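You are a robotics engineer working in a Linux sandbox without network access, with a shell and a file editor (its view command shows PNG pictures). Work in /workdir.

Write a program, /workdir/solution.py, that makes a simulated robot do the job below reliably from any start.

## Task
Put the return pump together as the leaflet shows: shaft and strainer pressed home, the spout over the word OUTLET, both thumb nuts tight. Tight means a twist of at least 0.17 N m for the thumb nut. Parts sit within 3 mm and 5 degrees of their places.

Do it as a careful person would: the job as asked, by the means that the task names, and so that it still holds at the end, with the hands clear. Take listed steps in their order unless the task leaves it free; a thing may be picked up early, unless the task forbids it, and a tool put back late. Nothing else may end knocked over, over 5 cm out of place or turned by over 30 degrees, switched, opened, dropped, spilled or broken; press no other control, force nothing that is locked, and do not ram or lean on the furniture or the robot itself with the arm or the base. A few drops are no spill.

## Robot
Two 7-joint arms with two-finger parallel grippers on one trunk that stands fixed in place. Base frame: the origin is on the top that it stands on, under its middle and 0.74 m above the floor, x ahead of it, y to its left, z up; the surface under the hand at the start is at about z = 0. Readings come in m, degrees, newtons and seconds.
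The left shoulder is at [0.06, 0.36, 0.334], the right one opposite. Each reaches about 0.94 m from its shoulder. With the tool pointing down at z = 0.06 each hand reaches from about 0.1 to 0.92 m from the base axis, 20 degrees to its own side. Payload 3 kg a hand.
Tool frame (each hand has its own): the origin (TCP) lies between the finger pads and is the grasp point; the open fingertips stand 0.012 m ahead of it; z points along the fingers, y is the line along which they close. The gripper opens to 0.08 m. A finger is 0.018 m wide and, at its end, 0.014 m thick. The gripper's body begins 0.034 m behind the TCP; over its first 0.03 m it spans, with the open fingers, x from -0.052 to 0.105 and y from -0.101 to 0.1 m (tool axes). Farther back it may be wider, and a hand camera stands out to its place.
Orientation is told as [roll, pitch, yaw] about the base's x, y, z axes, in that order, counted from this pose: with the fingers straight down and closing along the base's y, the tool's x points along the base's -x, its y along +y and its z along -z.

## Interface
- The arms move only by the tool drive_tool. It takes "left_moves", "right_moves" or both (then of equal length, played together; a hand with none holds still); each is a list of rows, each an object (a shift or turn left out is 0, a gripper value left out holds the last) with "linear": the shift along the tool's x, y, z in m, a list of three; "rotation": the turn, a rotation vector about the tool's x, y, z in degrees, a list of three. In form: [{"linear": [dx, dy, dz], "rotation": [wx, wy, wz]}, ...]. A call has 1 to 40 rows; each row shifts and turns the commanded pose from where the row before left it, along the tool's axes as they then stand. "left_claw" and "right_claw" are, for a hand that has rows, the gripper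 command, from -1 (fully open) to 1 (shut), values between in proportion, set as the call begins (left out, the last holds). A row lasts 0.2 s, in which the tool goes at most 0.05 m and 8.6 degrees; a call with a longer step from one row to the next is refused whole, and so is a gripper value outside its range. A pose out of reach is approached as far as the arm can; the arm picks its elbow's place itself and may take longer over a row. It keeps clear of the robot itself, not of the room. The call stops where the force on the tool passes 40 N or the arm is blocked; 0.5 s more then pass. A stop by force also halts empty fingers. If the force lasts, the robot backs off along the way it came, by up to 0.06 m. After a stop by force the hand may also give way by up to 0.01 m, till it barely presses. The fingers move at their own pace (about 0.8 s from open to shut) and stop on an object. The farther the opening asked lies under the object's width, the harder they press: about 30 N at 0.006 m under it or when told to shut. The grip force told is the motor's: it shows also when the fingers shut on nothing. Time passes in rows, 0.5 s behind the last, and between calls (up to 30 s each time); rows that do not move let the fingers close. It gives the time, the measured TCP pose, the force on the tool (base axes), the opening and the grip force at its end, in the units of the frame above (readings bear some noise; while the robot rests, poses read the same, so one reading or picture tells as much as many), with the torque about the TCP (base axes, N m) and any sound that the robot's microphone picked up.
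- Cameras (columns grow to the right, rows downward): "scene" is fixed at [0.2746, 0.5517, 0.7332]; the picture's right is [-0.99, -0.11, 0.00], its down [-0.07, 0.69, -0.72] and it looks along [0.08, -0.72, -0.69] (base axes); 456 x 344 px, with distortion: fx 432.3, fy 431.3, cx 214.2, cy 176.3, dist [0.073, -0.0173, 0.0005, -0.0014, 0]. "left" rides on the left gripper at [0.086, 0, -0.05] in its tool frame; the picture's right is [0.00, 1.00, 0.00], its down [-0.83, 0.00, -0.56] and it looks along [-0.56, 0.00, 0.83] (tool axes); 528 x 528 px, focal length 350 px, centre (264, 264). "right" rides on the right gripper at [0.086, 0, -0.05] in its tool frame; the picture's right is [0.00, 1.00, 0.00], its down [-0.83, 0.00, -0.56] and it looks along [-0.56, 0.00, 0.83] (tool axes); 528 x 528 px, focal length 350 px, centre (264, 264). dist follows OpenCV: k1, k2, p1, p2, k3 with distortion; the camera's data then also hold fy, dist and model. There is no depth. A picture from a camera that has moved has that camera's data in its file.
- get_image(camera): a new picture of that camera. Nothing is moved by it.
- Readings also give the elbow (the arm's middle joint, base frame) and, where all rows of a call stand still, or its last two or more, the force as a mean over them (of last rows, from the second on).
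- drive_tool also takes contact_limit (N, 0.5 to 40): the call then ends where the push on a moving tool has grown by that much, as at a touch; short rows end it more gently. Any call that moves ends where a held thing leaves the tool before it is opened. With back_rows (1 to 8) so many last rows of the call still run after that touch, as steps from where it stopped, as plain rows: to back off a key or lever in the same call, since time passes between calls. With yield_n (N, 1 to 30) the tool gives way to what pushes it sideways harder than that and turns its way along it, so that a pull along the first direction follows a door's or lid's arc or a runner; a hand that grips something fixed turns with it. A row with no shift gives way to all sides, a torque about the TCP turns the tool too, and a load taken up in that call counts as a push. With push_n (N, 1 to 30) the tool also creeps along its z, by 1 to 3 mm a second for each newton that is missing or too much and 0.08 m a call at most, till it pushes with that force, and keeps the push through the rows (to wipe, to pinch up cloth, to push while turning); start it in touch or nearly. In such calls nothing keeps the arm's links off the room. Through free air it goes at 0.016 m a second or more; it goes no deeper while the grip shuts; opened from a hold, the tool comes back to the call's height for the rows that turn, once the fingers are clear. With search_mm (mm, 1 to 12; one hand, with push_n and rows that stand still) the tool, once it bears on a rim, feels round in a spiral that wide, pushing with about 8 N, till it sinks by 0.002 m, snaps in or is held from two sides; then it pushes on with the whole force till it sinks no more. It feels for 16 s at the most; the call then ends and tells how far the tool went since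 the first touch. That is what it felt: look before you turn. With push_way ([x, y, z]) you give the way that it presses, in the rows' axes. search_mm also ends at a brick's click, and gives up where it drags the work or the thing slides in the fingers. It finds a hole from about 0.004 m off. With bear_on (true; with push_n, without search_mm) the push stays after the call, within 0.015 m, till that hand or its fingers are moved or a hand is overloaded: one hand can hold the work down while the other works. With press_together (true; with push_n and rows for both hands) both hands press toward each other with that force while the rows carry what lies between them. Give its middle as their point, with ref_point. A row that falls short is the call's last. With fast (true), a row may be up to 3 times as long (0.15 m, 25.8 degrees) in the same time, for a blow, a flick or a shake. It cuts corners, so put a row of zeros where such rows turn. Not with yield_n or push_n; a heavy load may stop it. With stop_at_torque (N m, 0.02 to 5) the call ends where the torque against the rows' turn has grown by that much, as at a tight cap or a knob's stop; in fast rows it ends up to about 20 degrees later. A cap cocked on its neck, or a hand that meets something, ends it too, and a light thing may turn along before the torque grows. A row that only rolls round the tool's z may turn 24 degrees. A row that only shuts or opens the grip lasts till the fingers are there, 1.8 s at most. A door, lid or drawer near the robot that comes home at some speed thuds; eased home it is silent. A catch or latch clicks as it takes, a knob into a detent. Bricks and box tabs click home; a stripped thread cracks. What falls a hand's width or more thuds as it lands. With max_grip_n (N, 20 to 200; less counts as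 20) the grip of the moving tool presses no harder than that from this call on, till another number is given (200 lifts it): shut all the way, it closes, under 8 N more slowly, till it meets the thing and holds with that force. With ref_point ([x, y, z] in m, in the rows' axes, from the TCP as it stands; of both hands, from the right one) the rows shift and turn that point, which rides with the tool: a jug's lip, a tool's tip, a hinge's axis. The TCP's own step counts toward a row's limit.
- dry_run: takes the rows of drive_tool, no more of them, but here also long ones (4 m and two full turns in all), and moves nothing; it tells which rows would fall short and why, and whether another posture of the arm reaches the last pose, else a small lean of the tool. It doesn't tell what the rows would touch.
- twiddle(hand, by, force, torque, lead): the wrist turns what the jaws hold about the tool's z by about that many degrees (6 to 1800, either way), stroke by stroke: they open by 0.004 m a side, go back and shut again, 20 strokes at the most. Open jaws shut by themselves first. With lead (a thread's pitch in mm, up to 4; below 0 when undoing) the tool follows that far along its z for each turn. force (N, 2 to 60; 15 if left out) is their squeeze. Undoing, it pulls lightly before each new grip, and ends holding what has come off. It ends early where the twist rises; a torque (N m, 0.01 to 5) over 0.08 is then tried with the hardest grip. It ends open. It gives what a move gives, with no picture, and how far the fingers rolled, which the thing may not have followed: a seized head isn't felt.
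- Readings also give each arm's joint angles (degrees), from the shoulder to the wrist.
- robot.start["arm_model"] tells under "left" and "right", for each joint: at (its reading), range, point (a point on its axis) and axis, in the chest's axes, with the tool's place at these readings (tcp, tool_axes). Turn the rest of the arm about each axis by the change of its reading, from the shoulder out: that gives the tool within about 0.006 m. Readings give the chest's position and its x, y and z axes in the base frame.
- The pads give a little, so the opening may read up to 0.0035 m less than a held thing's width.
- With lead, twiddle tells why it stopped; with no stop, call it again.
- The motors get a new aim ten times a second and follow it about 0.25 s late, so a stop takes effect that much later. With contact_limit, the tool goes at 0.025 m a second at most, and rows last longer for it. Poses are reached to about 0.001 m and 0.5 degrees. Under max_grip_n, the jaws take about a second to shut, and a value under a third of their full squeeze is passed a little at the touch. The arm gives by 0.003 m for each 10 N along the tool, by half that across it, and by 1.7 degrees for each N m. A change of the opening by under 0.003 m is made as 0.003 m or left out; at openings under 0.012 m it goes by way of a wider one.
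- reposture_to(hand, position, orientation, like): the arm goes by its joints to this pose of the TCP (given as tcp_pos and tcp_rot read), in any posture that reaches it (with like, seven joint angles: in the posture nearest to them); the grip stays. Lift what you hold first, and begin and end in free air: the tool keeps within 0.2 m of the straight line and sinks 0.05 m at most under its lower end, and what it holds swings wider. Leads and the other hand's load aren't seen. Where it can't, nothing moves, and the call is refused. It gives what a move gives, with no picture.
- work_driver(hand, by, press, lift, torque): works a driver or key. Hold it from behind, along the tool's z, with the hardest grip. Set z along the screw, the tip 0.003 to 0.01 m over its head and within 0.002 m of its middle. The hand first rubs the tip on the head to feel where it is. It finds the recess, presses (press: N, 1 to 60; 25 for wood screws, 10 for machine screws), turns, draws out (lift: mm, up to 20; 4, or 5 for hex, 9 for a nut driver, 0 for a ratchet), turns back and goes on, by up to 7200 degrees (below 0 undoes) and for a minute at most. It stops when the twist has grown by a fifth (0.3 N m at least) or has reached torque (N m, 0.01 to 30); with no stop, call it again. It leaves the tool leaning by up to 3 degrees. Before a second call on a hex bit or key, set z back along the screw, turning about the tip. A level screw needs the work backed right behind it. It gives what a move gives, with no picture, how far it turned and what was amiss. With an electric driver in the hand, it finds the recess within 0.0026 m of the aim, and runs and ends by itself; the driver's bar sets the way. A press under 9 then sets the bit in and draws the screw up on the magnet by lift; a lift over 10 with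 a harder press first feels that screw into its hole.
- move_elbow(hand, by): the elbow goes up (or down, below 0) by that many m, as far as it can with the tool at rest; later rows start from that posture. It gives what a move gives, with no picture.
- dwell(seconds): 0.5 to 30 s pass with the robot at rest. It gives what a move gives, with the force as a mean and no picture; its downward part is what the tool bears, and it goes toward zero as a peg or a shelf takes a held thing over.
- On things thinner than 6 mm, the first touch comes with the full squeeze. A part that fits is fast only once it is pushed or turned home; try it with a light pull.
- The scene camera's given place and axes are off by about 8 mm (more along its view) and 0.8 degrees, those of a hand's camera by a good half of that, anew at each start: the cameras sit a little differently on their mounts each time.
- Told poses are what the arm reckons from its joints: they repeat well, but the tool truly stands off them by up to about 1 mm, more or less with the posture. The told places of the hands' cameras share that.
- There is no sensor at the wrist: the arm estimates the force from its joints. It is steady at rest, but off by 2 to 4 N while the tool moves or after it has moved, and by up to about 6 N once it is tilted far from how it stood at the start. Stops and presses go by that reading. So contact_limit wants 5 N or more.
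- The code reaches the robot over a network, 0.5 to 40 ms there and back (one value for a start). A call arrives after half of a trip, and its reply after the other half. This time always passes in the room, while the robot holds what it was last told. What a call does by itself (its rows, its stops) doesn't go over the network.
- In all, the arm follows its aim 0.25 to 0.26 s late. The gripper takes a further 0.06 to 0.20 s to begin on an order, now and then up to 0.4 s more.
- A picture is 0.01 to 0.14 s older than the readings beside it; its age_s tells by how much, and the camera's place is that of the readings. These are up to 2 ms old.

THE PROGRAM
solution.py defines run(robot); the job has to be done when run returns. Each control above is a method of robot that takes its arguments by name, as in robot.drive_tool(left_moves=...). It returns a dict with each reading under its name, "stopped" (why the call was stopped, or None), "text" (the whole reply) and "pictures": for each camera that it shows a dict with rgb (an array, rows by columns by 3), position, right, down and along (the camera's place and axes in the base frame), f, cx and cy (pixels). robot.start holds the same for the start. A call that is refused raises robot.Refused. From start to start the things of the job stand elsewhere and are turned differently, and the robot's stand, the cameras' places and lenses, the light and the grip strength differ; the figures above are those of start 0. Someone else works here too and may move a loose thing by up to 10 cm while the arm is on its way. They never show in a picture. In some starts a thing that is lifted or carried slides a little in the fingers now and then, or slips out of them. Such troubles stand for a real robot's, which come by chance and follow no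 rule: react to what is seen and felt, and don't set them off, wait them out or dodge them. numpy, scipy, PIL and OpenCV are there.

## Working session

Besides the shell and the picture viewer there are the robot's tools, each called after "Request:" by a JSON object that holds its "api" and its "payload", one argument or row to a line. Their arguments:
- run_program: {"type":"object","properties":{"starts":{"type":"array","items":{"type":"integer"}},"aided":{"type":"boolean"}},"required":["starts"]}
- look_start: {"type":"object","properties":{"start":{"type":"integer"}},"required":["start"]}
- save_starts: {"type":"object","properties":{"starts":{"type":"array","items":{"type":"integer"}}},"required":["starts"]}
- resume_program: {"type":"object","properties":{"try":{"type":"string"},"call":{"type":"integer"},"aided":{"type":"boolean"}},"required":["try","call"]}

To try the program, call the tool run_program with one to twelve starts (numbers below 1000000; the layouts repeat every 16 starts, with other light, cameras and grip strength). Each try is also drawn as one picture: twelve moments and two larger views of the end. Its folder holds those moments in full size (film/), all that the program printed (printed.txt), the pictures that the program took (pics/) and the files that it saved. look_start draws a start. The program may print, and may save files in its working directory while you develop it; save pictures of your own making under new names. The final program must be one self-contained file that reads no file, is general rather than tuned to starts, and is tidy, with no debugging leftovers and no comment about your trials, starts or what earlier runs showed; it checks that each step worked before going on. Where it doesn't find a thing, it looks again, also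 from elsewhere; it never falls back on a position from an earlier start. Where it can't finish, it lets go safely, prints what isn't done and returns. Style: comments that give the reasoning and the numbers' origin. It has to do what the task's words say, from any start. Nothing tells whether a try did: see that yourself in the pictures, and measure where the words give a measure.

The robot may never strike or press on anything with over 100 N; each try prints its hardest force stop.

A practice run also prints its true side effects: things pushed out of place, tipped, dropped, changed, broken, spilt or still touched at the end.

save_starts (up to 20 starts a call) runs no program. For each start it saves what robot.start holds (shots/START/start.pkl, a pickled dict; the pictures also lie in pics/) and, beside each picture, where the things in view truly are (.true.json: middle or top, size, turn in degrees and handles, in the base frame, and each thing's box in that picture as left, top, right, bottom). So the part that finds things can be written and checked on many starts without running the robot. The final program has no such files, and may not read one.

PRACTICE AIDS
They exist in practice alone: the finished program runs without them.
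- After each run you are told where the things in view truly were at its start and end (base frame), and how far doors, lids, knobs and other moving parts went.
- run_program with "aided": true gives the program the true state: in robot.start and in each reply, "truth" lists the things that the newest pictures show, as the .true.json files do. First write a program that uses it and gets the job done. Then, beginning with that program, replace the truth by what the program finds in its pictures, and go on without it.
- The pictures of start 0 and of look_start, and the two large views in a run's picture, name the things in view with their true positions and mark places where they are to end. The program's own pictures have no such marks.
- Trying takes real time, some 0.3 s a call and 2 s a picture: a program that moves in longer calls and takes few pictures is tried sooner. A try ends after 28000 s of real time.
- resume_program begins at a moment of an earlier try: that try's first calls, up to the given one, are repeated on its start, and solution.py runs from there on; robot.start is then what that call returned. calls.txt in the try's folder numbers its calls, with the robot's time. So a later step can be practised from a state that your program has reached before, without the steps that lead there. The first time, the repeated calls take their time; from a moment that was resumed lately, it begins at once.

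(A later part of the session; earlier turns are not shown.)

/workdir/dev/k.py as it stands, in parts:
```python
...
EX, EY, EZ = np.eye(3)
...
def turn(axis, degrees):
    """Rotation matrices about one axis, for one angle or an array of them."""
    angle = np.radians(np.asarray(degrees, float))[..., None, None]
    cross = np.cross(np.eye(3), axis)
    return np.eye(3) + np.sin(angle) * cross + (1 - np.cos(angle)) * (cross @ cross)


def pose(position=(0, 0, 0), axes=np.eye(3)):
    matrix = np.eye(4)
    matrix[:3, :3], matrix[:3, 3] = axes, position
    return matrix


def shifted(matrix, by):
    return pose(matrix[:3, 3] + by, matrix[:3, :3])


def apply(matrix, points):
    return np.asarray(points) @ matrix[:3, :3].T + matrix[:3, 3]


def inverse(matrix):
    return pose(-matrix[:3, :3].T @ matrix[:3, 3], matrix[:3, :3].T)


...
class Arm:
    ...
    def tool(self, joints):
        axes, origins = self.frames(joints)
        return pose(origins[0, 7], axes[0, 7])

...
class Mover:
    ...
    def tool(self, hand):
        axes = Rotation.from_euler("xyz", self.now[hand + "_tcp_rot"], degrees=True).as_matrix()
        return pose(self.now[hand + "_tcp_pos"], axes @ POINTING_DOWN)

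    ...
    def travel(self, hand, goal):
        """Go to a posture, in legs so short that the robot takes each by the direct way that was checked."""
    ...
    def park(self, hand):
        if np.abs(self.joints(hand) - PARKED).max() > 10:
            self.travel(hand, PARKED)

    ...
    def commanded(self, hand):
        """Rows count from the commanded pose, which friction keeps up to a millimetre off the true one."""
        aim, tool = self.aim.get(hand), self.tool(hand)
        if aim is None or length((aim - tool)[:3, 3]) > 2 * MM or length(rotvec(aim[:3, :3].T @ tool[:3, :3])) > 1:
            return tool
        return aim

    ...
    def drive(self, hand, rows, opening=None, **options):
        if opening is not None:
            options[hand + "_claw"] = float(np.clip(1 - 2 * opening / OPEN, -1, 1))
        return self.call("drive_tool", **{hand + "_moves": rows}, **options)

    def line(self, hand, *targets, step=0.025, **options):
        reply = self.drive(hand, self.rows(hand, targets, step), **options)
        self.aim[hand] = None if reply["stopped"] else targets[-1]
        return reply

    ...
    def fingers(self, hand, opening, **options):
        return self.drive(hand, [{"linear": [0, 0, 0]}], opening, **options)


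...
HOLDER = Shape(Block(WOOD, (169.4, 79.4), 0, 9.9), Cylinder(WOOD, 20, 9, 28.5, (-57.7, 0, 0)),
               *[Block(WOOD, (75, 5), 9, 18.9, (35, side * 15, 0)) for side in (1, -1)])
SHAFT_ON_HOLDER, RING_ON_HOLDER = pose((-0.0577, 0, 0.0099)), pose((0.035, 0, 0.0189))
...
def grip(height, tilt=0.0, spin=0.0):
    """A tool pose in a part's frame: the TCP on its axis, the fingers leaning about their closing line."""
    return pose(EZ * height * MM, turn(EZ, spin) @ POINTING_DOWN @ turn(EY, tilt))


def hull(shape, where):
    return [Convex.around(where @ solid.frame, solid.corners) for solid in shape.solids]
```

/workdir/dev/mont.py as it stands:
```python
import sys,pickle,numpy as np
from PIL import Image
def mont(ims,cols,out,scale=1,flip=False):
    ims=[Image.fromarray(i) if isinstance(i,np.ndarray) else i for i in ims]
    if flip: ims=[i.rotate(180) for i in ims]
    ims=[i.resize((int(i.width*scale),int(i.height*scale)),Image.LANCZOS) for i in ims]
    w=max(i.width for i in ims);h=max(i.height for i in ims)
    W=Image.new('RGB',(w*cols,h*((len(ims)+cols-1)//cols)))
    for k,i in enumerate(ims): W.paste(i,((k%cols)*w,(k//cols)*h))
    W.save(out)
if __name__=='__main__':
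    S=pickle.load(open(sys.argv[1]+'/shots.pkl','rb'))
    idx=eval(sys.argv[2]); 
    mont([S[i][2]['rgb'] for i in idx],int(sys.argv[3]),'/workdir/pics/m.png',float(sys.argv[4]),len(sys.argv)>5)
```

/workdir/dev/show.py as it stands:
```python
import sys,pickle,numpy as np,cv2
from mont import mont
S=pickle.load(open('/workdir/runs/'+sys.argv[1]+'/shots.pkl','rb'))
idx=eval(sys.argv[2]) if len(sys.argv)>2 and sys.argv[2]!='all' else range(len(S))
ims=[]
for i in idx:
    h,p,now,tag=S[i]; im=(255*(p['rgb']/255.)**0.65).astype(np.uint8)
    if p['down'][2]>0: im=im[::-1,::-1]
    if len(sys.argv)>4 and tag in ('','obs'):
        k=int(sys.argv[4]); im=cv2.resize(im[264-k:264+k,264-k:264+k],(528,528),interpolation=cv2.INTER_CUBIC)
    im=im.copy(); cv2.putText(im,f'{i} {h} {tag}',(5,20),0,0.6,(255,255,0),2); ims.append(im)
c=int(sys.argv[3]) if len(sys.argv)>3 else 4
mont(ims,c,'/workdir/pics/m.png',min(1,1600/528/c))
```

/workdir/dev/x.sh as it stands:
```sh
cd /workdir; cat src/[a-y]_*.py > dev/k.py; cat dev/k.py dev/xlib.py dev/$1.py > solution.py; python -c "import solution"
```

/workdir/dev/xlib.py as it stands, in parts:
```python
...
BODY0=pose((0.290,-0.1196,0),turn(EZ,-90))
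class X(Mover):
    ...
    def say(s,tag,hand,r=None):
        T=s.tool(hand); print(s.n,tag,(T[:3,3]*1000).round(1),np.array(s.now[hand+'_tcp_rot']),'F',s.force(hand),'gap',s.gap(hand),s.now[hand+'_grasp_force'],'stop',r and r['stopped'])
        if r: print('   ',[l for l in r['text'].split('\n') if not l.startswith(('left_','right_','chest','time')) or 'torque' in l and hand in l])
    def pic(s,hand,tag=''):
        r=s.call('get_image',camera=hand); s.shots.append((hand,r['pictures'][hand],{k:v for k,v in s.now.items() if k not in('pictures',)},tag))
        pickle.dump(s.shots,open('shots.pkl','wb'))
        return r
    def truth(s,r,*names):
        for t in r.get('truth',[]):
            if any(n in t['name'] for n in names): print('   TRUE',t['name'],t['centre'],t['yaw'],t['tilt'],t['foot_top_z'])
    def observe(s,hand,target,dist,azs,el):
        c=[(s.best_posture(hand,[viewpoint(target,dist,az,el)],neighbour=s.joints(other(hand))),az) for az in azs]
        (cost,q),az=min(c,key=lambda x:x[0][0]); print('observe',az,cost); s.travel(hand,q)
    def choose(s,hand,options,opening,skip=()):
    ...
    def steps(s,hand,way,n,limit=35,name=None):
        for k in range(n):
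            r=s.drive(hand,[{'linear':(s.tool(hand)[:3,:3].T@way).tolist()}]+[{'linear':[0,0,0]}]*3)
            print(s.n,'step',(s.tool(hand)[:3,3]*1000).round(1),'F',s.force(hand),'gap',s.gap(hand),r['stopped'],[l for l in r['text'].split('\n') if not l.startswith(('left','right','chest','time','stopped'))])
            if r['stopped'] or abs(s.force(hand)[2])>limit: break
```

Request:
{"api": "resume_program", "payload": {
  "try": "012_start0",
  "call": 26,
  "aided": true
}}

```text
start 0: the program ran to its end; ended at 72 s after 26 calls; force stops 0; side effects: rp shaft is still touched; picture: runs/013_start0/film.png
truly, at the start (base frame, m): impeller middle [0.296, 0.044, 0.033], turned -42.0 degrees; orange seal ring middle [0.145, 0.077, 0.021], turned -74.0 degrees; blue pump cover middle [0.142, -0.193, 0.021], turned 61.0 degrees; ceramic shaft middle [0.119, 0.166, 0.051], turned -74.0 degrees; thumb nut middle [0.285, -0.353, 0.013], turned 62.0 degrees; thumb nut middle [0.237, -0.427, 0.013], turned 158.0 degrees; intake strainer middle [0.447, -0.345, 0.018], turned 138.0 degrees; leaflet middle [0.577, -0.037, 0.133], turned -106.0 degrees
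truly, at the end (base frame, m): impeller middle [0.296, 0.044, 0.033], turned -42.0 degrees; orange seal ring middle [0.145, 0.077, 0.021], turned -74.0 degrees; blue pump cover middle [0.142, -0.193, 0.021], turned 61.0 degrees; ceramic shaft middle [0.29, -0.12, 0.089], turned 1.0 degrees; thumb nut middle [0.285, -0.353, 0.013], turned 62.0 degrees; thumb nut middle [0.237, -0.427, 0.013], turned 158.0 degrees; intake strainer middle [0.447, -0.345, 0.018], turned 138.0 degrees; leaflet middle [0.577, -0.037, 0.133], turned -106.0 degrees; pump parts holder middle [0.135, 0.111, 0.014], turned -74.0 degrees
1 step [ 291.2 -119.8  108.4] F [0.1 2.5 3.6] gap 0.005 None []
2 step [ 291.7 -119.2  108.4] F [-0.9  0.3  8.6] gap 0.005 None []
3 step [ 291.6 -118.7  108.3] F [-0.1  0.7 11.9] gap 0.005 None []
4 step [ 291.2 -119.1  107.3] F [-0.5 -1.7 17.8] gap 0.005 None ['heard: snap']
5 step [ 291.3 -119.   107. ] F [-0.4 -2.5 20.2] gap 0.005 None []
6 step [ 291.6 -118.7  106.1] F [-1.1 -2.2 23.2] gap 0.0053 None []
7 step [ 291.8 -118.7  106.1] F [-3.3 -4.7 29.3] gap 0.0053 None []
8 step [ 292.  -118.6  106.1] F [-3.9 -6.2 32.8] gap 0.0053 None []
   TRUE ceramic shaft [0.291, -0.119, 0.071] 1.0 1 [0.03, 0.112]
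11 step [ 292.  -118.6  106.1] F [-3.5 -5.6 29.2] gap 0.0053 None []
12 step [ 291.9 -118.9  106.1] F [-1.9 -3.2 21.5] gap 0.0053 None []
13 step [ 291.7 -118.9  106.1] F [ 0.6 -3.2 12.4] gap 0.0053 None []
14 step [ 291.5 -119.2  106.1] F [ 3.1 -0.7  4.2] gap 0.0053 None []
15 step [ 290.7 -119.8  106.1] F [2.2 0.5 0. ] gap 0.0053 None []
16 step [ 290.6 -120.1  106.1] F [ 2.2  1.9 -7.9] gap 0.005 None []
17 step [ 290.3 -120.   106.2] F [  3.5   2.7 -14.4] gap 0.005 None []
18 step [ 290.4 -119.7  112.9] F [ 0.4  0.3 -1.7] gap 0.005 None ['heard: pop']
19 step [ 290.2 -119.6  114.7] F [-0.8  1.2 -1.2] gap 0.005 None []
20 step [ 290.5 -119.6  116.7] F [0.2 1.7 0.3] gap 0.005 None []
21 step [ 290.5 -119.7  118.5] F [-0.3  1.9 -0.2] gap 0.005 None []
22 step [ 290.2 -119.4  120.5] F [2.  4.4 1.3] gap 0.005 None []
23 step [ 290.4 -119.3  122.4] F [ 1.5  1.3 -0.8] gap 0.005 None []
24 step [ 290.3 -119.6  124.4] F [ 0.4  1.5 -1.8] gap 0.005 None []
   TRUE ceramic shaft [0.29, -0.12, 0.089] 1.0 0 [0.048, 0.13]
```

```bash
cd /workdir
cat >> dev/xlib.py <<'E'
    def fetch(s,hand,P,grips,opening,skip=(),close=0,lift=0.12,**kw):
        q,tools=s.choose(hand,[[shifted(P@g@pose((0,0,-0.06)),EZ*0.06),P@g@pose((0,0,-0.06)),P@g] for g in grips],opening,skip)
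        s.travel(hand,q); s.line(hand,tools[1],opening=opening); s.pic(hand,'pre')
        s.say('down',hand,s.line(hand,tools[2],step=0.015)); s.say('shut',hand,s.fingers(hand,close,**kw))
        s.say('lift',hand,s.line(hand,shifted(tools[2],EZ*0.01),shifted(tools[2],EZ*lift),step=0.01))
        return inverse(P)@tools[2]
    def bring(s,hand,seats,g,opening,up,skip=()):
        q,tools=s.choose(hand,[[shifted(P@g,EZ*up),P@g] for P in seats],opening,skip)
        s.travel(hand,q); return tools[1]
E
sed -i "s/        if r: print('   ',\[l for l in r\['text'\].*/        if r: print('      ',[l for l in r['text'].split('\\\\n') if not l.startswith(('left','right','chest','time','stopped'))],s.now[hand+'_torque'])/; s/'stop',r and r\['stopped'\])/'stop',r and r['stopped'] and r['stopped'][:90])/" dev/xlib.py
cat > dev/x2.py <<'E'
def run(robot):
    m=X(robot); W,O='right','left'
    r=m.fingers(W,0.02); print(list(r)); m.line(W,shifted(m.tool(W),EZ*0.09)); m.park(O)
    H=pose((0.1352,0.1107,0),turn(EZ,-73.87)); m.obstacles['holder']=hull(HOLDER,H)
    g=m.fetch(W,pose((0.296,0.0437,0)),[grip(60,0,sp) for sp in range(0,360,30)],0.06); m.truth(m.pic(W,'held'),'imp')
    m.load[W]=np.array([[0,0,0.03],[0,0,0.06]])
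    T=m.bring(W,[BODY0@pose((0,0,0.043),turn(EZ,a)) for a in range(0,360,30)],g,0.038,0.10,('body',))
    m.observe(O,apply(BODY0,(0,0,0.10)),0.30,[-60,-75,-90,-105,-120],22)
    m.say('hover',W,m.line(W,shifted(T,EZ*0.075))); m.truth(m.pic(W,'hover'),'imp'); m.pic(O)
    m.say('in',W,m.line(W,T,step=0.003,contact_limit=6)); m.truth(m.pic(W,'in'),'imp'); m.pic(O)
    m.say('open',W,m.fingers(W,0.05)); m.line(W,shifted(m.tool(W),EZ*0.09)); m.truth(m.pic(W,'after'),'imp'); m.pic(O)
    m.load[W]=np.zeros((0,3)); m.park(O)
    g=m.fetch(W,H@RING_ON_HOLDER,[grip(2.1+7,0,sp) for sp in range(0,360,90)],0.075,close=0.054); m.truth(m.pic(W,'held'),'ring')
E
bash dev/x.sh x2
```

```text
(no output)
```

Request:
{"api": "resume_program", "payload": {
  "try": "013_start0",
  "call": 31,
  "aided": true
}}

```text
start 0: the program ran to its end; ended at 101 s after 39 calls; force stops 0; side effects: none; picture: runs/014_start0/film.png
truly, at the start (base frame, m): impeller middle [0.296, 0.044, 0.033], turned -42.0 degrees; orange seal ring middle [0.145, 0.077, 0.021], turned -74.0 degrees; blue pump cover middle [0.142, -0.193, 0.021], turned 61.0 degrees; ceramic shaft middle [0.119, 0.166, 0.051], turned -74.0 degrees; thumb nut middle [0.285, -0.353, 0.013], turned 62.0 degrees; thumb nut middle [0.237, -0.427, 0.013], turned 158.0 degrees; intake strainer middle [0.447, -0.345, 0.018], turned 138.0 degrees; leaflet middle [0.577, -0.037, 0.133], turned -106.0 degrees
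truly, at the end (base frame, m): impeller middle [0.29, -0.12, 0.142], turned -103.0 degrees; orange seal ring middle [0.145, 0.079, 0.021], turned -75.0 degrees; blue pump cover middle [0.142, -0.193, 0.021], turned 61.0 degrees; ceramic shaft middle [0.29, -0.12, 0.071], turned 1.0 degrees; thumb nut middle [0.285, -0.353, 0.013], turned 62.0 degrees; thumb nut middle [0.237, -0.427, 0.013], turned 158.0 degrees; intake strainer middle [0.447, -0.345, 0.018], turned 138.0 degrees; pump parts holder middle [0.135, 0.111, 0.014], turned -74.0 degrees; leaflet middle [0.577, -0.037, 0.133], turned -106.0 degrees
['stopped', 'text', 'time', 'left_tcp_pos', 'left_tcp_rot', 'left_force', 'left_mean force', 'left_torque', 'left_finger_gap', 'left_grasp_force', 'left_joint angles', 'left_elbow', 'right_tcp_pos', 'right_tcp_rot', 'right_force', 'right_mean force', 'right_torque', 'right_finger_gap', 'right_grasp_force', 'right_joint angles', 'right_elbow', "right joints allow a turn about the tool's z of", 'chest position', 'chest axes', 'truth', 'pictures']
choose 0.11668608534400844 [  56.7835    0.7877    2.8902  143.1286   -0.0674   36.0848 -180.2721]
9 down [296.6  43.4  59.5] [  -0.1    0.  -120. ] F [0.4 1.8 0.7] gap 0.0601 0.0 stop None
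       [] [-0.22, -0.1, 0.1]
10 shut [296.6  43.2  59.6] [  -0.1    0.1 -120. ] F [2.4 1.3 0.7] gap 0.0367 29.6 stop None
       [] [-0.21, 0.14, 0.08]
11 lift [296.1  42.9 180.5] [  -0.1    0.  -120. ] F [ 0.5 -1.1 -1.1] gap 0.0367 30.7 stop None
       [] [0.05, 0.14, 0.02]
   TRUE impeller [0.296, 0.043, 0.154] -42.0 0 [0.121, 0.187]
choose 1.7488131194590473 [  -9.0895  -46.8959   62.4886  162.4616   50.8336   56.6378 -170.4265]
observe -105 0.6408379110418044
18 hover [ 290.5 -119.7  178. ] [  0.1   0.  179.9] F [1.2 1.7 0.6] gap 0.0367 29.9 stop None
       [] [-0.14, -0.01, 0.14]
   TRUE impeller [0.29, -0.12, 0.151] -102.0 0 [0.118, 0.184]
21 in [ 290.8 -119.9  168.4] [  0.1   0.  179.9] F [ 0.3 -0.2  0.9] gap 0.0367 30.0 stop stopped in row 5 (right hand): the force on the tool changed by as much as was asked; the 
       [] [-0.07, 0.07, 0.06]
   TRUE impeller [0.29, -0.12, 0.142] -103.0 0 [0.109, 0.175]
24 open [ 290.8 -119.9  168.3] [  0.1   0.  179.9] F [0.7 0.3 0.5] gap 0.0498 0.1 stop None
       [] [-0.03, 0.06, 0.06]
   TRUE impeller [0.29, -0.12, 0.142] -103.0 0 [0.109, 0.175]
choose 3.588459700966164 [  60.6725    2.2405   18.1262  147.9382   -1.3964   29.9397 -116.1341]
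36 down [145.2  76.4  27.7] [   0.     0.1 -163.8] F [-0.3  2.5 -1.7] gap 0.0748 0.2 stop None
       [] [-0.47, -0.12, 0.12]
37 shut [145.2  76.4  27.7] [   0.     0.1 -163.8] F [-0.4  2.4 -1.8] gap 0.0544 2.3 stop None
       [] [-0.47, -0.13, 0.13]
38 lift [145.1  76.9 147.9] [   0.     0.1 -163.8] F [ 1.9  0.1 -0.1] gap 0.0538 0.0 stop None
       [] [-0.33, 0.14, -0.12]
   TRUE orange seal ring [0.145, 0.079, 0.021] -75.0 0 [0.019, 0.023]
```

```bash
cd /workdir; python dev/show.py 014_start0 all 5 100; cat runs/014_start0/calls.txt | tail -40| tr '\n' ';'
```

```text
31 50.0 s drive_tool;32 51.7 s drive_tool;33 53.0 s drive_tool;34 55.0 s reposture_to;35 57.2 s reposture_to;36 60.0 s reposture_to;37 61.9 s reposture_to;38 63.0 s drive_tool;39 63.0 s get_image;40 64.5 s drive_tool;41 66.1 s drive_tool;42 69.2 s drive_tool;43 69.2 s get_image;44 71.0 s reposture_to;45 72.5 s reposture_to;46 75.2 s reposture_to;47 77.2 s reposture_to;48 78.9 s reposture_to;49 79.8 s drive_tool;50 79.8 s get_image;51 79.8 s get_image;52 81.4 s drive_tool;53 81.4 s get_image;54 81.4 s get_image;55 82.5 s drive_tool;56 83.8 s drive_tool;57 83.8 s get_image;58 83.9 s get_image;59 85.4 s reposture_to;60 87.2 s reposture_to;61 89.0 s reposture_to;62 91.5 s reposture_to;63 93.1 s reposture_to;64 94.7 s reposture_to;65 95.8 s drive_tool;66 95.8 s get_image;67 97.3 s drive_tool;68 98.4 s drive_tool;69 101.3 s drive_tool;70 101.3 s get_image;
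```

View /workdir/pics/m.png

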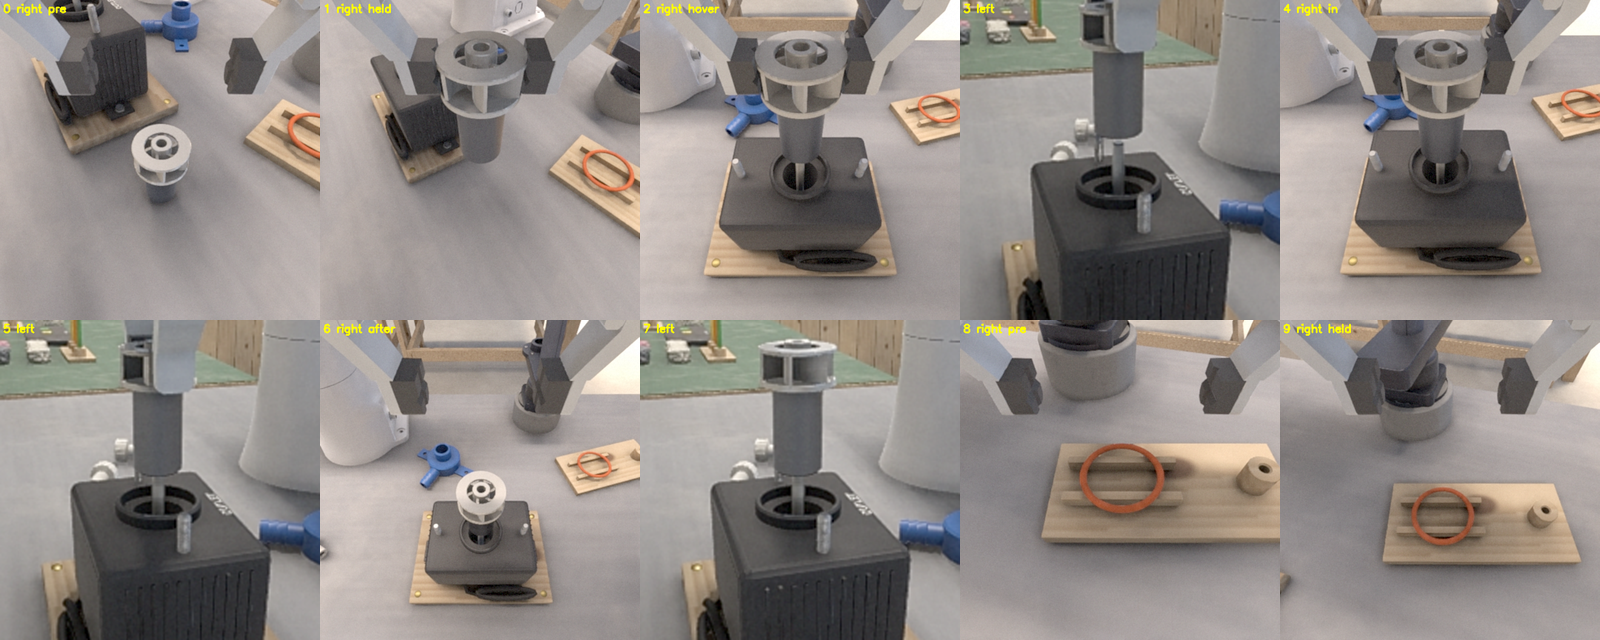

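```bash
cd /workdir; cat > dev/x2.py <<'E'
def run(robot):
    m=X(robot); W,O='right','left'
    m.steps(W,-EZ*0.002,6,20); m.truth(m.pic(W,'in'),'imp'); m.pic(O)
    m.steps(W,-EZ*0.005,13,12); m.truth(m.pic(W,'in'),'imp'); m.pic(O)
    m.say('open',W,m.fingers(W,0.05)); m.line(W,shifted(m.tool(W),EZ*0.09)); m.truth(m.pic(W,'after'),'imp'); m.pic(O)
    m.park(O)
    H=pose((0.1352,0.1107,0),turn(EZ,-73.87)); m.obstacles['holder']=hull(HOLDER,H)
    g=m.fetch(W,H@RING_ON_HOLDER,[grip(2.1+3,0,sp) for sp in range(0,360,90)],0.075,close=0.052,lift=0.03); m.truth(m.pic(W,'held'),'ring')
    for o in (0.049,0.046,0.04,0.052,0.055): m.say('squeeze',W,m.fingers(W,o)); m.truth(m.pic(W,'held'),'ring')
E
bash dev/x.sh x2
```

```text
(no output)
```

Request:
{"api": "resume_program", "payload": {
  "try": "014_start0",
  "call": 54,
  "aided": true
}}

```text
start 0: the program ran to its end; ended at 113 s after 36 calls; force stops 0; side effects: none; picture: runs/015_start0/film.png
truly, at the start (base frame, m): impeller middle [0.296, 0.044, 0.033], turned -42.0 degrees; orange seal ring middle [0.145, 0.077, 0.021], turned -74.0 degrees; blue pump cover middle [0.142, -0.193, 0.021], turned 61.0 degrees; ceramic shaft middle [0.119, 0.166, 0.051], turned -74.0 degrees; thumb nut middle [0.285, -0.353, 0.013], turned 62.0 degrees; thumb nut middle [0.237, -0.427, 0.013], turned 158.0 degrees; intake strainer middle [0.447, -0.345, 0.018], turned 138.0 degrees; leaflet middle [0.577, -0.037, 0.133], turned -106.0 degrees
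truly, at the end (base frame, m): impeller middle [0.29, -0.12, 0.13], turned -103.0 degrees; orange seal ring middle [0.145, 0.077, 0.021], turned -75.0 degrees; blue pump cover middle [0.142, -0.193, 0.021], turned 61.0 degrees; ceramic shaft middle [0.29, -0.12, 0.071], turned 1.0 degrees; thumb nut middle [0.285, -0.353, 0.013], turned 62.0 degrees; thumb nut middle [0.237, -0.427, 0.013], turned 158.0 degrees; intake strainer middle [0.447, -0.345, 0.018], turned 138.0 degrees; pump parts holder middle [0.135, 0.111, 0.014], turned -74.0 degrees; leaflet middle [0.577, -0.037, 0.133], turned -106.0 degrees
1 step [ 290.9 -119.8  168.3] F [-0.1 -0.5  3.7] gap 0.0367 None []
2 step [ 290.8 -119.4  167.9] F [ 0.6 -1.1  8.6] gap 0.0367 None []
3 step [ 291.2 -119.3  165.7] F [-0.3  0.8  9.7] gap 0.0367 None []
4 step [ 290.7 -119.3  163.9] F [ 0.2 -0.4  9.8] gap 0.0367 None []
5 step [ 290.8 -119.1  163.8] F [-0.3 -0.9 15.1] gap 0.0367 None []
6 step [ 290.9 -119.2  161.9] F [-0.9 -2.3 14.2] gap 0.0367 None []
   TRUE impeller [0.291, -0.119, 0.135] -103.0 0 [0.102, 0.168]
9 step [ 291.  -119.   157.1] F [-1.7 -1.1 16.2] gap 0.0367 None []
   TRUE impeller [0.291, -0.119, 0.13] -103.0 1 [0.097, 0.164]
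12 open [ 290.9 -119.2  157.1] [  0.2   0.  180. ] F [-0.5  1.2  1.5] gap 0.0498 0.1 stop None
       [] [-0.19, -0.16, 0.14]
   TRUE impeller [0.29, -0.12, 0.13] -103.0 0 [0.097, 0.163]
choose 4.372390802408925 [  61.1555    2.8748   17.597   147.9798   -1.7759   29.2915 -115.8493]
23 down [145.5  76.7  23.6] [  -0.1    0.1 -163.6] F [ 0.4  2.5 -0.7] gap 0.0748 0.1 stop None
       [] [-0.25, -0.01, 0.03]
24 shut [145.3  76.8  24.3] [  -0.1    0.1 -163.6] F [ 0.6  1.3 -0.5] gap 0.0521 0.1 stop None
       [] [-0.28, 0.09, 0.06]
25 lift [145.3  76.9  54.3] [  -0.1    0.1 -163.6] F [1.7 1.7 0.5] gap 0.0517 0.2 stop None
       [] [-0.01, 0.15, 0.0]
   TRUE orange seal ring [0.145, 0.077, 0.021] -75.0 0 [0.019, 0.023]
27 squeeze [145.3  76.9  54.3] [  -0.1    0.1 -163.6] F [1.6 1.5 0.6] gap 0.0487 0.2 stop None
       [] [0.01, 0.13, -0.02]
   TRUE orange seal ring [0.145, 0.077, 0.021] -75.0 0 [0.019, 0.023]
29 squeeze [145.3  76.9  54.3] [  -0.1    0.1 -163.6] F [1.8 1.5 0.6] gap 0.0458 0.0 stop None
       [] [0.03, 0.15, -0.01]
   TRUE orange seal ring [0.145, 0.077, 0.021] -75.0 0 [0.019, 0.023]
31 squeeze [145.3  76.9  54.3] [  -0.1    0.1 -163.6] F [1.7 1.4 0.5] gap 0.0397 0.0 stop None
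       [] [0.03, 0.13, 0.0]
   TRUE orange seal ring [0.145, 0.077, 0.021] -75.0 0 [0.019, 0.023]
33 squeeze [145.3  76.9  54.3] [  -0.1    0.1 -163.6] F [1.7 1.5 0.5] gap 0.0517 0.1 stop None
       [] [0.02, 0.14, -0.01]
   TRUE orange seal ring [0.145, 0.077, 0.021] -75.0 0 [0.019, 0.023]
35 squeeze [145.3  76.9  54.3] [  -0.1    0.1 -163.6] F [1.7 1.4 0.6] gap 0.0546 0.0 stop None
       [] [0.03, 0.15, -0.02]
   TRUE orange seal ring [0.145, 0.077, 0.021] -75.0 0 [0.019, 0.023]
```

```bash
cd /workdir; python dev/show.py 015_start0 "[2,3,5,6,7]" 5 100; cat runs/015_start0/calls.txt | tail -37| tr '\n' ';'
```

```text
54 81.4 s get_image;55 82.7 s drive_tool;56 84.0 s drive_tool;57 85.3 s drive_tool;58 86.7 s drive_tool;59 88.0 s drive_tool;60 89.3 s drive_tool;61 89.3 s get_image;62 89.3 s get_image;63 90.6 s drive_tool;64 90.6 s get_image;65 90.6 s get_image;66 92.4 s drive_tool;67 93.8 s drive_tool;68 93.8 s get_image;69 93.8 s get_image;70 95.8 s reposture_to;71 97.9 s reposture_to;72 99.9 s reposture_to;73 101.6 s reposture_to;74 103.1 s reposture_to;75 104.2 s drive_tool;76 104.2 s get_image;77 105.6 s drive_tool;78 106.5 s drive_tool;79 107.9 s drive_tool;80 107.9 s get_image;81 109.2 s drive_tool;82 109.2 s get_image;83 110.4 s drive_tool;84 110.4 s get_image;85 111.3 s drive_tool;86 111.3 s get_image;87 112.2 s drive_tool;88 112.2 s get_image;89 113.5 s drive_tool;90 113.5 s get_image;
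```

View /workdir/pics/m.png

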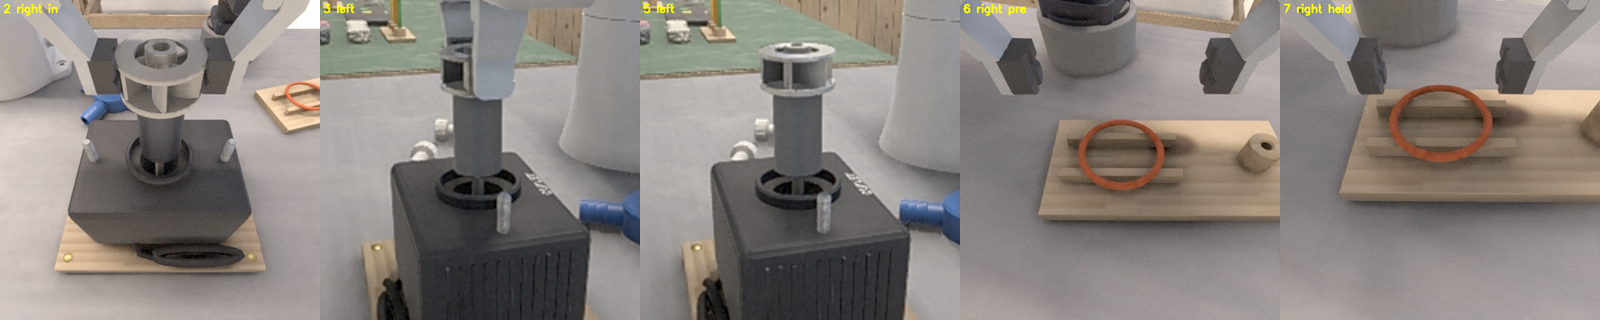

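```bash
cd /workdir; cat > dev/x2.py <<'E'
def run(robot):
    m=X(robot); W,O='right','left'
    m.steps(W,-EZ*0.005,15,30); m.truth(m.pic(W,'in'),'imp'); m.pic(O)
    m.say('open',W,m.fingers(W,0.05)); m.line(W,shifted(m.tool(W),EZ*0.09)); m.truth(m.pic(W,'after'),'imp'); m.pic(O)
    m.park(O)
    H=pose((0.1352,0.1107,0),turn(EZ,-73.87)); m.obstacles['holder']=hull(HOLDER,H)
    g=m.fetch(W,H@RING_ON_HOLDER,[grip(2.1+3,0,sp) for sp in range(0,360,90)],0.075,close=0.075,lift=0.0)
    for o in (0.055,0.051,0.047,0.043,0.036,0.028): m.say('squeeze',W,m.fingers(W,o)); m.truth(m.pic(W,'held'),'ring')
    m.line(W,shifted(m.tool(W),EZ*0.03)); m.truth(m.pic(W,'held'),'ring')
E
bash dev/x.sh x2
```

```text
(no output)
```

Request:
{"api": "resume_program", "payload": {
  "try": "015_start0",
  "call": 65,
  "aided": true
}}

```text
start 0: the program ran to its end; ended at 129 s after 41 calls; force stops 1, the hardest at 120 N; side effects: rp seal is still touched; picture: runs/016_start0/film.png
truly, at the start (base frame, m): impeller middle [0.296, 0.044, 0.033], turned -42.0 degrees; orange seal ring middle [0.145, 0.077, 0.021], turned -74.0 degrees; blue pump cover middle [0.142, -0.193, 0.021], turned 61.0 degrees; ceramic shaft middle [0.119, 0.166, 0.051], turned -74.0 degrees; thumb nut middle [0.285, -0.353, 0.013], turned 62.0 degrees; thumb nut middle [0.237, -0.427, 0.013], turned 158.0 degrees; intake strainer middle [0.447, -0.345, 0.018], turned 138.0 degrees; leaflet middle [0.577, -0.037, 0.133], turned -106.0 degrees
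truly, at the end (base frame, m): impeller middle [0.29, -0.12, 0.077], turned -105.0 degrees; orange seal ring middle [0.145, 0.077, 0.051], turned -74.0 degrees; blue pump cover middle [0.142, -0.193, 0.021], turned 61.0 degrees; ceramic shaft middle [0.29, -0.12, 0.071], turned -1.0 degrees; thumb nut middle [0.285, -0.353, 0.013], turned 62.0 degrees; thumb nut middle [0.237, -0.427, 0.013], turned 158.0 degrees; intake strainer middle [0.447, -0.345, 0.018], turned 138.0 degrees; pump parts holder middle [0.135, 0.111, 0.014], turned -74.0 degrees; leaflet middle [0.577, -0.037, 0.133], turned -106.0 degrees
 (the readings are from after the stop); the commanded pose is now the measured one ['heard: pop', 'stops so far: 1, the hardest at 120 N']
   TRUE impeller [0.29, -0.119, 0.077] -105.0 0 [0.044, 0.11]
14 open [ 290.4 -119.3  103.7] [   0.4    0.  -180. ] F [ 0.6  2.1 -0.4] gap 0.0504 0.1 stop None
       ['stops so far: 1, the hardest at 120 N'] [-0.29, 0.1, -0.05]
   TRUE impeller [0.29, -0.12, 0.077] -105.0 0 [0.044, 0.11]
choose 4.380057469075592 [  61.1555    2.8748   17.597   147.9798   -1.7759   29.2915 -115.8493]
25 down [145.5  77.3  24.2] [   0.2   -0.2 -163.8] F [1.5 0.4 2.7] gap 0.0754 0.0 stop None
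       ['stops so far: 1, the hardest at 120 N'] [-0.01, 0.14, 0.17]
26 shut [145.5  77.1  24.4] [   0.2   -0.1 -163.8] F [1.6 0.3 2.7] gap 0.0754 0.0 stop None
       ['stops so far: 1, the hardest at 120 N'] [-0.01, 0.14, 0.16]
27 lift [145.4  76.8  24.5] [   0.2   -0.2 -163.8] F [-0.2  1.   1. ] gap 0.0754 0.1 stop None
       ['stops so far: 1, the hardest at 120 N'] [-0.05, 0.01, 0.1]
28 squeeze [145.4  76.8  24.6] [   0.2   -0.1 -163.8] F [-0.2  1.   0.9] gap 0.0489 1.8 stop None
       ['stops so far: 1, the hardest at 120 N'] [-0.05, 0.01, 0.1]
   TRUE orange seal ring [0.145, 0.077, 0.021] -74.0 0 [0.019, 0.023]
30 squeeze [145.4  76.8  24.5] [   0.2   -0.1 -163.8] F [-0.1  0.8  1. ] gap 0.0512 1.1 stop None
       ['stops so far: 1, the hardest at 120 N'] [-0.02, 0.02, 0.1]
   TRUE orange seal ring [0.145, 0.077, 0.021] -74.0 0 [0.019, 0.023]
32 squeeze [145.4  76.8  24.5] [   0.2   -0.1 -163.8] F [-0.2  0.8  1.1] gap 0.0441 0.0 stop None
       ['stops so far: 1, the hardest at 120 N'] [-0.04, 0.01, 0.1]
   TRUE orange seal ring [0.145, 0.077, 0.021] -74.0 0 [0.019, 0.023]
34 squeeze [145.4  76.8  24.6] [   0.2   -0.1 -163.8] F [-0.1  0.9  0.9] gap 0.0416 1.2 stop None
       ['stops so far: 1, the hardest at 120 N'] [-0.03, 0.01, 0.11]
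   TRUE orange seal ring [0.145, 0.077, 0.021] -74.0 0 [0.019, 0.023]
36 squeeze [145.5  76.9  24.6] [   0.2   -0.1 -163.8] F [-0.7 -0.4  2.4] gap 0.0275 3.6 stop None
       ['stops so far: 1, the hardest at 120 N'] [0.07, -0.02, 0.04]
   TRUE orange seal ring [0.145, 0.077, 0.021] -74.0 0 [0.019, 0.023]
38 squeeze [145.5  76.8  24.2] [   0.1   -0.1 -163.8] F [-1.6 -0.3  1.3] gap 0.0286 2.8 stop None
       ['stops so far: 1, the hardest at 120 N'] [0.12, -0.09, 0.1]
   TRUE orange seal ring [0.145, 0.077, 0.021] -74.0 0 [0.019, 0.023]
   TRUE orange seal ring [0.145, 0.077, 0.051] -74.0 0 [0.049, 0.053]
```

```bash
cd /workdir; head -12 runs/016_start0/printed.txt | cut -c1-420; python dev/show.py 016_start0 "[0,1,3,5,6,7,8,9,10,11]" 5 100; cat runs/016_start0/calls.txt | tail -42| tr '\n' ';'
```

```text
1 step [ 291.3 -119.1  151.6] F [-1.6 -2.5 16. ] gap 0.0367 None []
2 step [ 291.3 -119.1  146.5] F [-0.9 -1.  16.9] gap 0.0367 None []
3 step [ 291.5 -118.9  142.4] F [-1.8 -0.1 15.5] gap 0.0367 None []
4 step [ 291.1 -119.1  136.6] F [-1.8 -2.7 14.5] gap 0.0367 None []
5 step [ 291.2 -119.1  131.8] F [-0.3 -0.4 16.2] gap 0.0367 None []
6 step [ 291.2 -119.2  126.5] F [-0.7 -2.4 17.8] gap 0.0367 None []
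7 step [ 291.1 -119.1  121.4] F [-3.4 -2.6 18.2] gap 0.0367 None []
8 step [ 291.  -119.2  116.3] F [-2.1 -1.5 17.1] gap 0.0367 None []
9 step [ 291.3 -119.2  111.1] F [-1.7 -3.5 15.1] gap 0.0367 None []
10 step [ 291.  -119.5  105. ] F [-2.5 -1.1 16.6] gap 0.0367 None []
11 step [ 290.5 -118.9  103.7] F [-1.3 -0.8 12. ] gap 0.0365 stopped in row 2 (right hand): the force on the tool passed its limit at 120 N (the readings are from after the stop); the commanded pose is now the measured one ['heard: pop', 'stops so far: 1, the hardest at 120 N']
   TRUE impeller [0.29, -0.119, 0.077] -105.0 0 [0.044, 0.11]
65 90.6 s get_image;66 91.9 s drive_tool;67 93.2 s drive_tool;68 94.5 s drive_tool;69 95.9 s drive_tool;70 97.2 s drive_tool;71 98.5 s drive_tool;72 99.8 s drive_tool;73 101.1 s drive_tool;74 102.4 s drive_tool;75 103.7 s drive_tool;76 104.5 s drive_tool;77 104.5 s get_image;78 104.6 s get_image;79 106.4 s drive_tool;80 107.7 s drive_tool;81 107.7 s get_image;82 107.7 s get_image;83 109.7 s reposture_to;84 111.7 s reposture_to;85 113.6 s reposture_to;86 115.3 s reposture_to;87 116.9 s reposture_to;88 118.0 s drive_tool;89 118.0 s get_image;90 119.3 s drive_tool;91 120.0 s drive_tool;92 121.3 s drive_tool;93 122.2 s drive_tool;94 122.2 s get_image;95 123.2 s drive_tool;96 123.2 s get_image;97 124.8 s drive_tool;98 124.8 s get_image;99 125.5 s drive_tool;100 125.5 s get_image;101 127.1 s drive_tool;102 127.1 s get_image;103 128.2 s drive_tool;104 128.3 s get_image;105 129.2 s drive_tool;106 129.2 s get_image;
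```

View /workdir/pics/m.png

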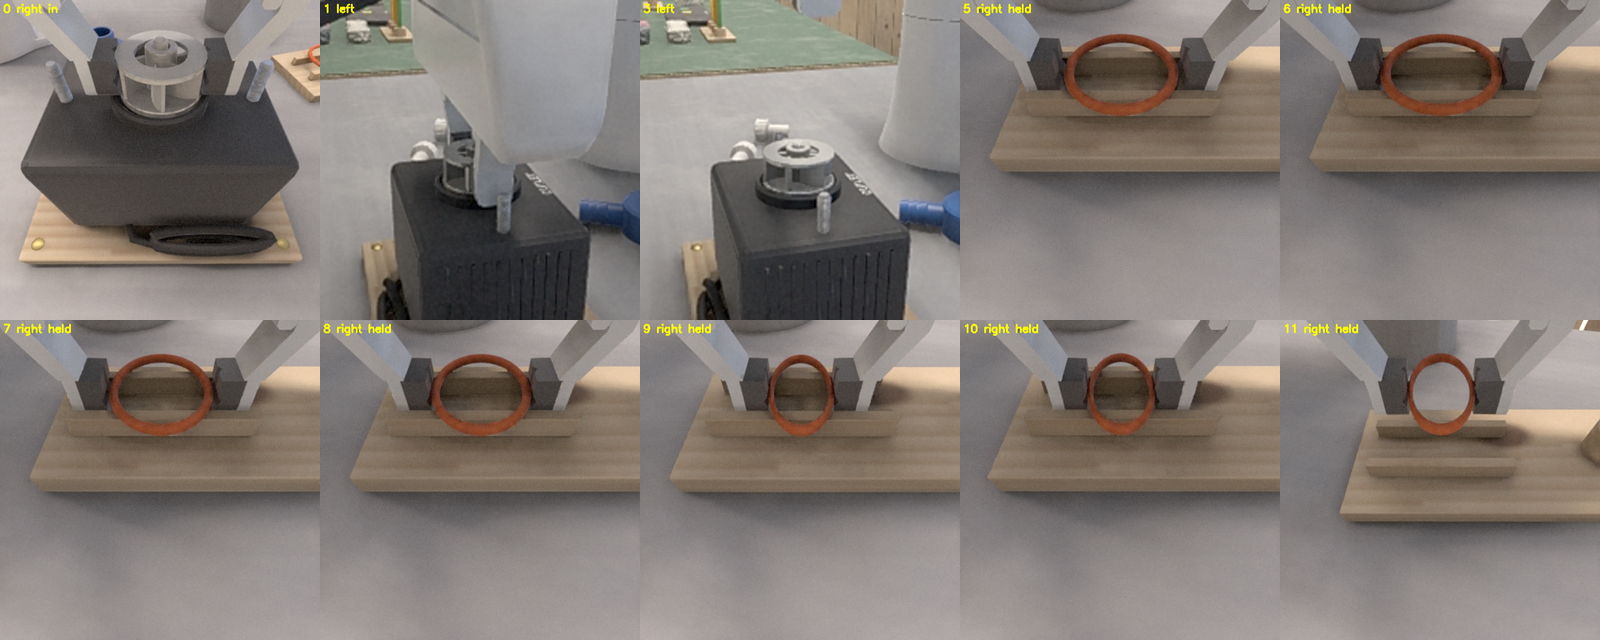

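```bash
cd /workdir
cat > dev/x2.py <<'E'
def run(robot):
    m=X(robot); W,O='right','left'
    m.steps(W,-EZ*0.001,22,33); m.truth(m.pic(W,'in'),'imp','shaft'); m.pic(O)
    m.say('open',W,m.fingers(W,0.05)); m.line(W,shifted(m.tool(W),EZ*0.09)); m.truth(m.pic(W,'after'),'imp','shaft'); m.pic(O)
    m.park(O)
    H=pose((0.1352,0.1107,0),turn(EZ,-73.87)); m.obstacles['holder']=hull(HOLDER,H)
    g=m.fetch(W,H@RING_ON_HOLDER,[grip(2.1+5,0,sp) for sp in range(0,360,90)],0.065,close=0.065,lift=0.0)
    T=m.commanded(W)
    for o in (0.053,0.051,0.049,0.047,0.045,0.042):
        m.say('squeeze',W,m.drive(W,[{'linear':[0,0,0]}]*6,o)); m.say('up',W,m.line(W,shifted(T,EZ*0.015),step=0.005)); m.truth(m.pic(W,'held'),'ring'); m.line(W,T,step=0.003); m.fingers(W,0.065)
E
bash dev/x.sh x2
```

```text
(no output)
```

Request:
{"api": "resume_program", "payload": {
  "try": "016_start0",
  "call": 74,
  "aided": true
}}

```text
start 0: the program ran to its end; ended at 172 s after 57 calls; force stops 2, the hardest at 42 N; side effects: none; picture: runs/017_start0/film.png
truly, at the start (base frame, m): impeller middle [0.296, 0.044, 0.033], turned -42.0 degrees; orange seal ring middle [0.145, 0.077, 0.021], turned -74.0 degrees; blue pump cover middle [0.142, -0.193, 0.021], turned 61.0 degrees; ceramic shaft middle [0.119, 0.166, 0.051], turned -74.0 degrees; thumb nut middle [0.285, -0.353, 0.013], turned 62.0 degrees; thumb nut middle [0.237, -0.427, 0.013], turned 158.0 degrees; intake strainer middle [0.447, -0.345, 0.018], turned 138.0 degrees; leaflet middle [0.577, -0.037, 0.133], turned -106.0 degrees
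truly, at the end (base frame, m): impeller middle [0.29, -0.12, 0.077], turned -103.0 degrees; orange seal ring middle [0.143, 0.073, 0.021], turned -71.0 degrees; blue pump cover middle [0.142, -0.193, 0.021], turned 61.0 degrees; ceramic shaft middle [0.29, -0.12, 0.071], turned 0.0 degrees; thumb nut middle [0.285, -0.353, 0.013], turned 62.0 degrees; thumb nut middle [0.237, -0.427, 0.013], turned 158.0 degrees; intake strainer middle [0.447, -0.345, 0.018], turned 138.0 degrees; pump parts holder middle [0.134, 0.11, 0.014], turned -74.0 degrees; leaflet middle [0.577, -0.037, 0.133], turned -106.0 degrees
n [145.3  77.   26.2] [   0.2   -0.1 -163.7] F [0.6 2.2 0.4] gap 0.0647 0.1 stop None
       [] [-0.34, 0.04, 0.09]
26 shut [145.5  76.9  26.4] [   0.2   -0.1 -163.8] F [0.7 2.2 0.3] gap 0.0647 0.1 stop None
       [] [-0.33, 0.05, 0.1]
27 lift [144.8  76.9  26.1] [   0.1    0.  -163.8] F [1.6 1.9 0.5] gap 0.0647 0.0 stop None
       [] [-0.22, 0.16, 0.01]
28 squeeze [145.3  76.9  26.1] [   0.1    0.  -163.8] F [-0.5  2.  -0.2] gap 0.0529 1.3 stop None
       [] [-0.16, -0.06, 0.13]
29 up [145.3  76.8  41.4] [   0.1    0.  -163.8] F [0.4 1.6 1.3] gap 0.0527 0.5 stop None
       [] [-0.16, -0.19, -0.1]
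   TRUE orange seal ring [0.145, 0.077, 0.029] -74.0 0 [0.027, 0.031]
33 squeeze [145.3  77.3  35.1] [   0.    -0.1 -163.8] F [1.1 0.9 2.1] gap 0.0506 0.3 stop None
       [] [-0.09, -0.07, 0.03]
34 up [145.4  77.6  35. ] [   0.     0.  -163.8] F [0.6 0.6 8.7] gap 0.0506 0.2 stop None
       [] [-0.06, -0.05, 0.01]
   TRUE orange seal ring [0.145, 0.077, 0.021] -74.0 0 [0.019, 0.023]
38 squeeze [145.3  77.7  35.1] [   0.     0.1 -163.7] F [-1.1  0.8  2.4] gap 0.0485 0.0 stop None
       [] [0.1, -0.13, -0.11]
39 up [145.3  77.   35. ] [   0.     0.4 -164.2] F [ 3.1  1.7 15.2] gap 0.0487 0.3 stop None
       [] [-0.12, 0.2, 0.1]
   TRUE orange seal ring [0.145, 0.076, 0.021] -74.0 0 [0.019, 0.023]
43 squeeze [145.1  76.9  35.2] [   0.     0.  -164.2] F [-0.5  0.9  1.8] gap 0.0466 0.1 stop None
       ['stops so far: 1, the hardest at 42 N'] [-0.01, -0.15, -0.09]
44 up [145.2  77.1  40.5] [   0.     0.  -163.7] F [-0.1  1.  -2. ] gap 0.0466 0.0 stop None
       ['stops so far: 1, the hardest at 42 N'] [-0.03, -0.13, -0.01]
   TRUE orange seal ring [0.145, 0.072, 0.021] -74.0 0 [0.019, 0.023]
48 squeeze [144.4  79.5  34.7] [   1.3    0.1 -163.8] F [0.2 1.2 0.9] gap 0.0445 0.1 stop None
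       ['stops so far: 2, the hardest at 42 N'] [-0.07, 0.1, 0.08]
49 up [144.9  76.7  41.5] [   0.1    0.  -163.8] F [-0.2 -0.5  0.2] gap 0.0445 0.0 stop None
       ['stops so far: 2, the hardest at 42 N'] [0.02, 0.07, 0.19]
   TRUE orange seal ring [0.144, 0.072, 0.021] -72.0 0 [0.019, 0.023]
53 squeeze [145.1  77.8  35.3] [   0.1    0.  -163.8] F [ 0.6 -0.3 -0.2] gap 0.0416 0.3 stop None
       ['stops so far: 2, the hardest at 42 N'] [0.16, 0.12, 0.15]
54 up [145.   77.8  35.2] [  -0.1    0.1 -163.8] F [3.4 2.9 5.7] gap 0.0416 0.0 stop None
       ['stops so far: 2, the hardest at 42 N'] [0.03, 0.24, 0.24]
   TRUE orange seal ring [0.144, 0.072, 0.021] -72.0 0 [0.019, 0.023]
```

```bash
cd /workdir; head -18 runs/017_start0/printed.txt | cut -c1-220; python dev/show.py 017_start0 "[0,1,5,6,7]" 5 100; cat runs/017_start0/calls.txt | tail -58| tr '\n' ';'
```

```text
1 step [ 291.1 -119.1  109.8] F [-0.8 -3.3 15.6] gap 0.0367 None []
2 step [ 291.3 -119.2  108.5] F [-0.8 -2.4 14.7] gap 0.0367 None []
3 step [ 291.1 -119.1  107.4] F [-1.8 -1.8 15.8] gap 0.0367 None []
4 step [ 291.1 -119.1  107.3] F [-2.  -1.7 15.8] gap 0.0367 None []
5 step [ 291.1 -119.2  105.9] F [-1.3 -2.1 16.7] gap 0.0367 None []
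6 step [ 290.8 -119.2  104.6] F [-1.3 -3.9 16.9] gap 0.0367 None []
7 step [ 291.2 -119.2  103.2] F [-1.7  1.  15.6] gap 0.0367 None []
8 step [ 291.2 -119.1  103.2] F [-2.3 -2.1 18.1] gap 0.0367 None []
9 step [ 291.2 -119.1  103.2] F [-4.3 -3.9 23.7] gap 0.0367 None []
10 step [ 291.2 -119.1  103.2] F [-6.1 -5.5 28.6] gap 0.0367 None ['heard: pop']
11 step [ 291.2 -119.1  103.2] F [-8.1 -7.4 34. ] gap 0.0367 None []
   TRUE impeller [0.291, -0.119, 0.077] -103.0 1 [0.043, 0.11]
   TRUE ceramic shaft [0.29, -0.12, 0.071] 1.0 0 [0.03, 0.112]
14 open [ 290.9 -119.4  103.5] [  0.    0.1 180. ] F [2.  1.3 0.2] gap 0.0498 0.0 stop None
       ['heard: snap'] [-0.21, 0.17, 0.04]
   TRUE impeller [0.29, -0.12, 0.077] -103.0 0 [0.044, 0.11]
   TRUE ceramic shaft [0.29, -0.12, 0.071] 0.0 0 [0.03, 0.112]
choose 3.8014833559938563 [  60.9347    2.5556   17.8477  147.9619   -1.5847   29.6147 -115.9864]
74 102.4 s drive_tool;75 103.7 s drive_tool;76 105.0 s drive_tool;77 106.3 s drive_tool;78 107.6 s drive_tool;79 108.9 s drive_tool;80 110.2 s drive_tool;81 111.5 s drive_tool;82 112.8 s drive_tool;83 114.1 s drive_tool;84 115.4 s drive_tool;85 116.8 s drive_tool;86 116.8 s get_image;87 116.8 s get_image;88 119.2 s drive_tool;89 120.5 s drive_tool;90 120.5 s get_image;91 120.5 s get_image;92 122.5 s reposture_to;93 124.5 s reposture_to;94 127.2 s reposture_to;95 128.9 s reposture_to;96 130.5 s reposture_to;97 131.6 s drive_tool;98 131.6 s get_image;99 133.1 s drive_tool;100 133.8 s drive_tool;101 134.7 s drive_tool;102 136.8 s drive_tool;103 137.9 s drive_tool;104 137.9 s get_image;105 139.4 s drive_tool;106 141.5 s drive_tool;107 143.4 s drive_tool;108 144.3 s drive_tool;109 144.3 s get_image;110 145.6 s drive_tool;111 147.1 s drive_tool;112 148.9 s drive_tool;113 149.9 s drive_tool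;114 149.9 s get_image;115 151.5 s drive_tool;116 152.8 s drive_tool;117 154.9 s drive_tool;118 155.8 s drive_tool;119 155.8 s get_image;120 157.4 s drive_tool;121 159.3 s drive_tool;122 161.4 s drive_tool;123 162.3 s drive_tool;124 162.3 s get_image;125 163.8 s drive_tool;126 165.7 s drive_tool;127 167.6 s drive_tool;128 168.5 s drive_tool;129 168.5 s get_image;130 169.8 s drive_tool;131 171.8 s drive_tool;
```

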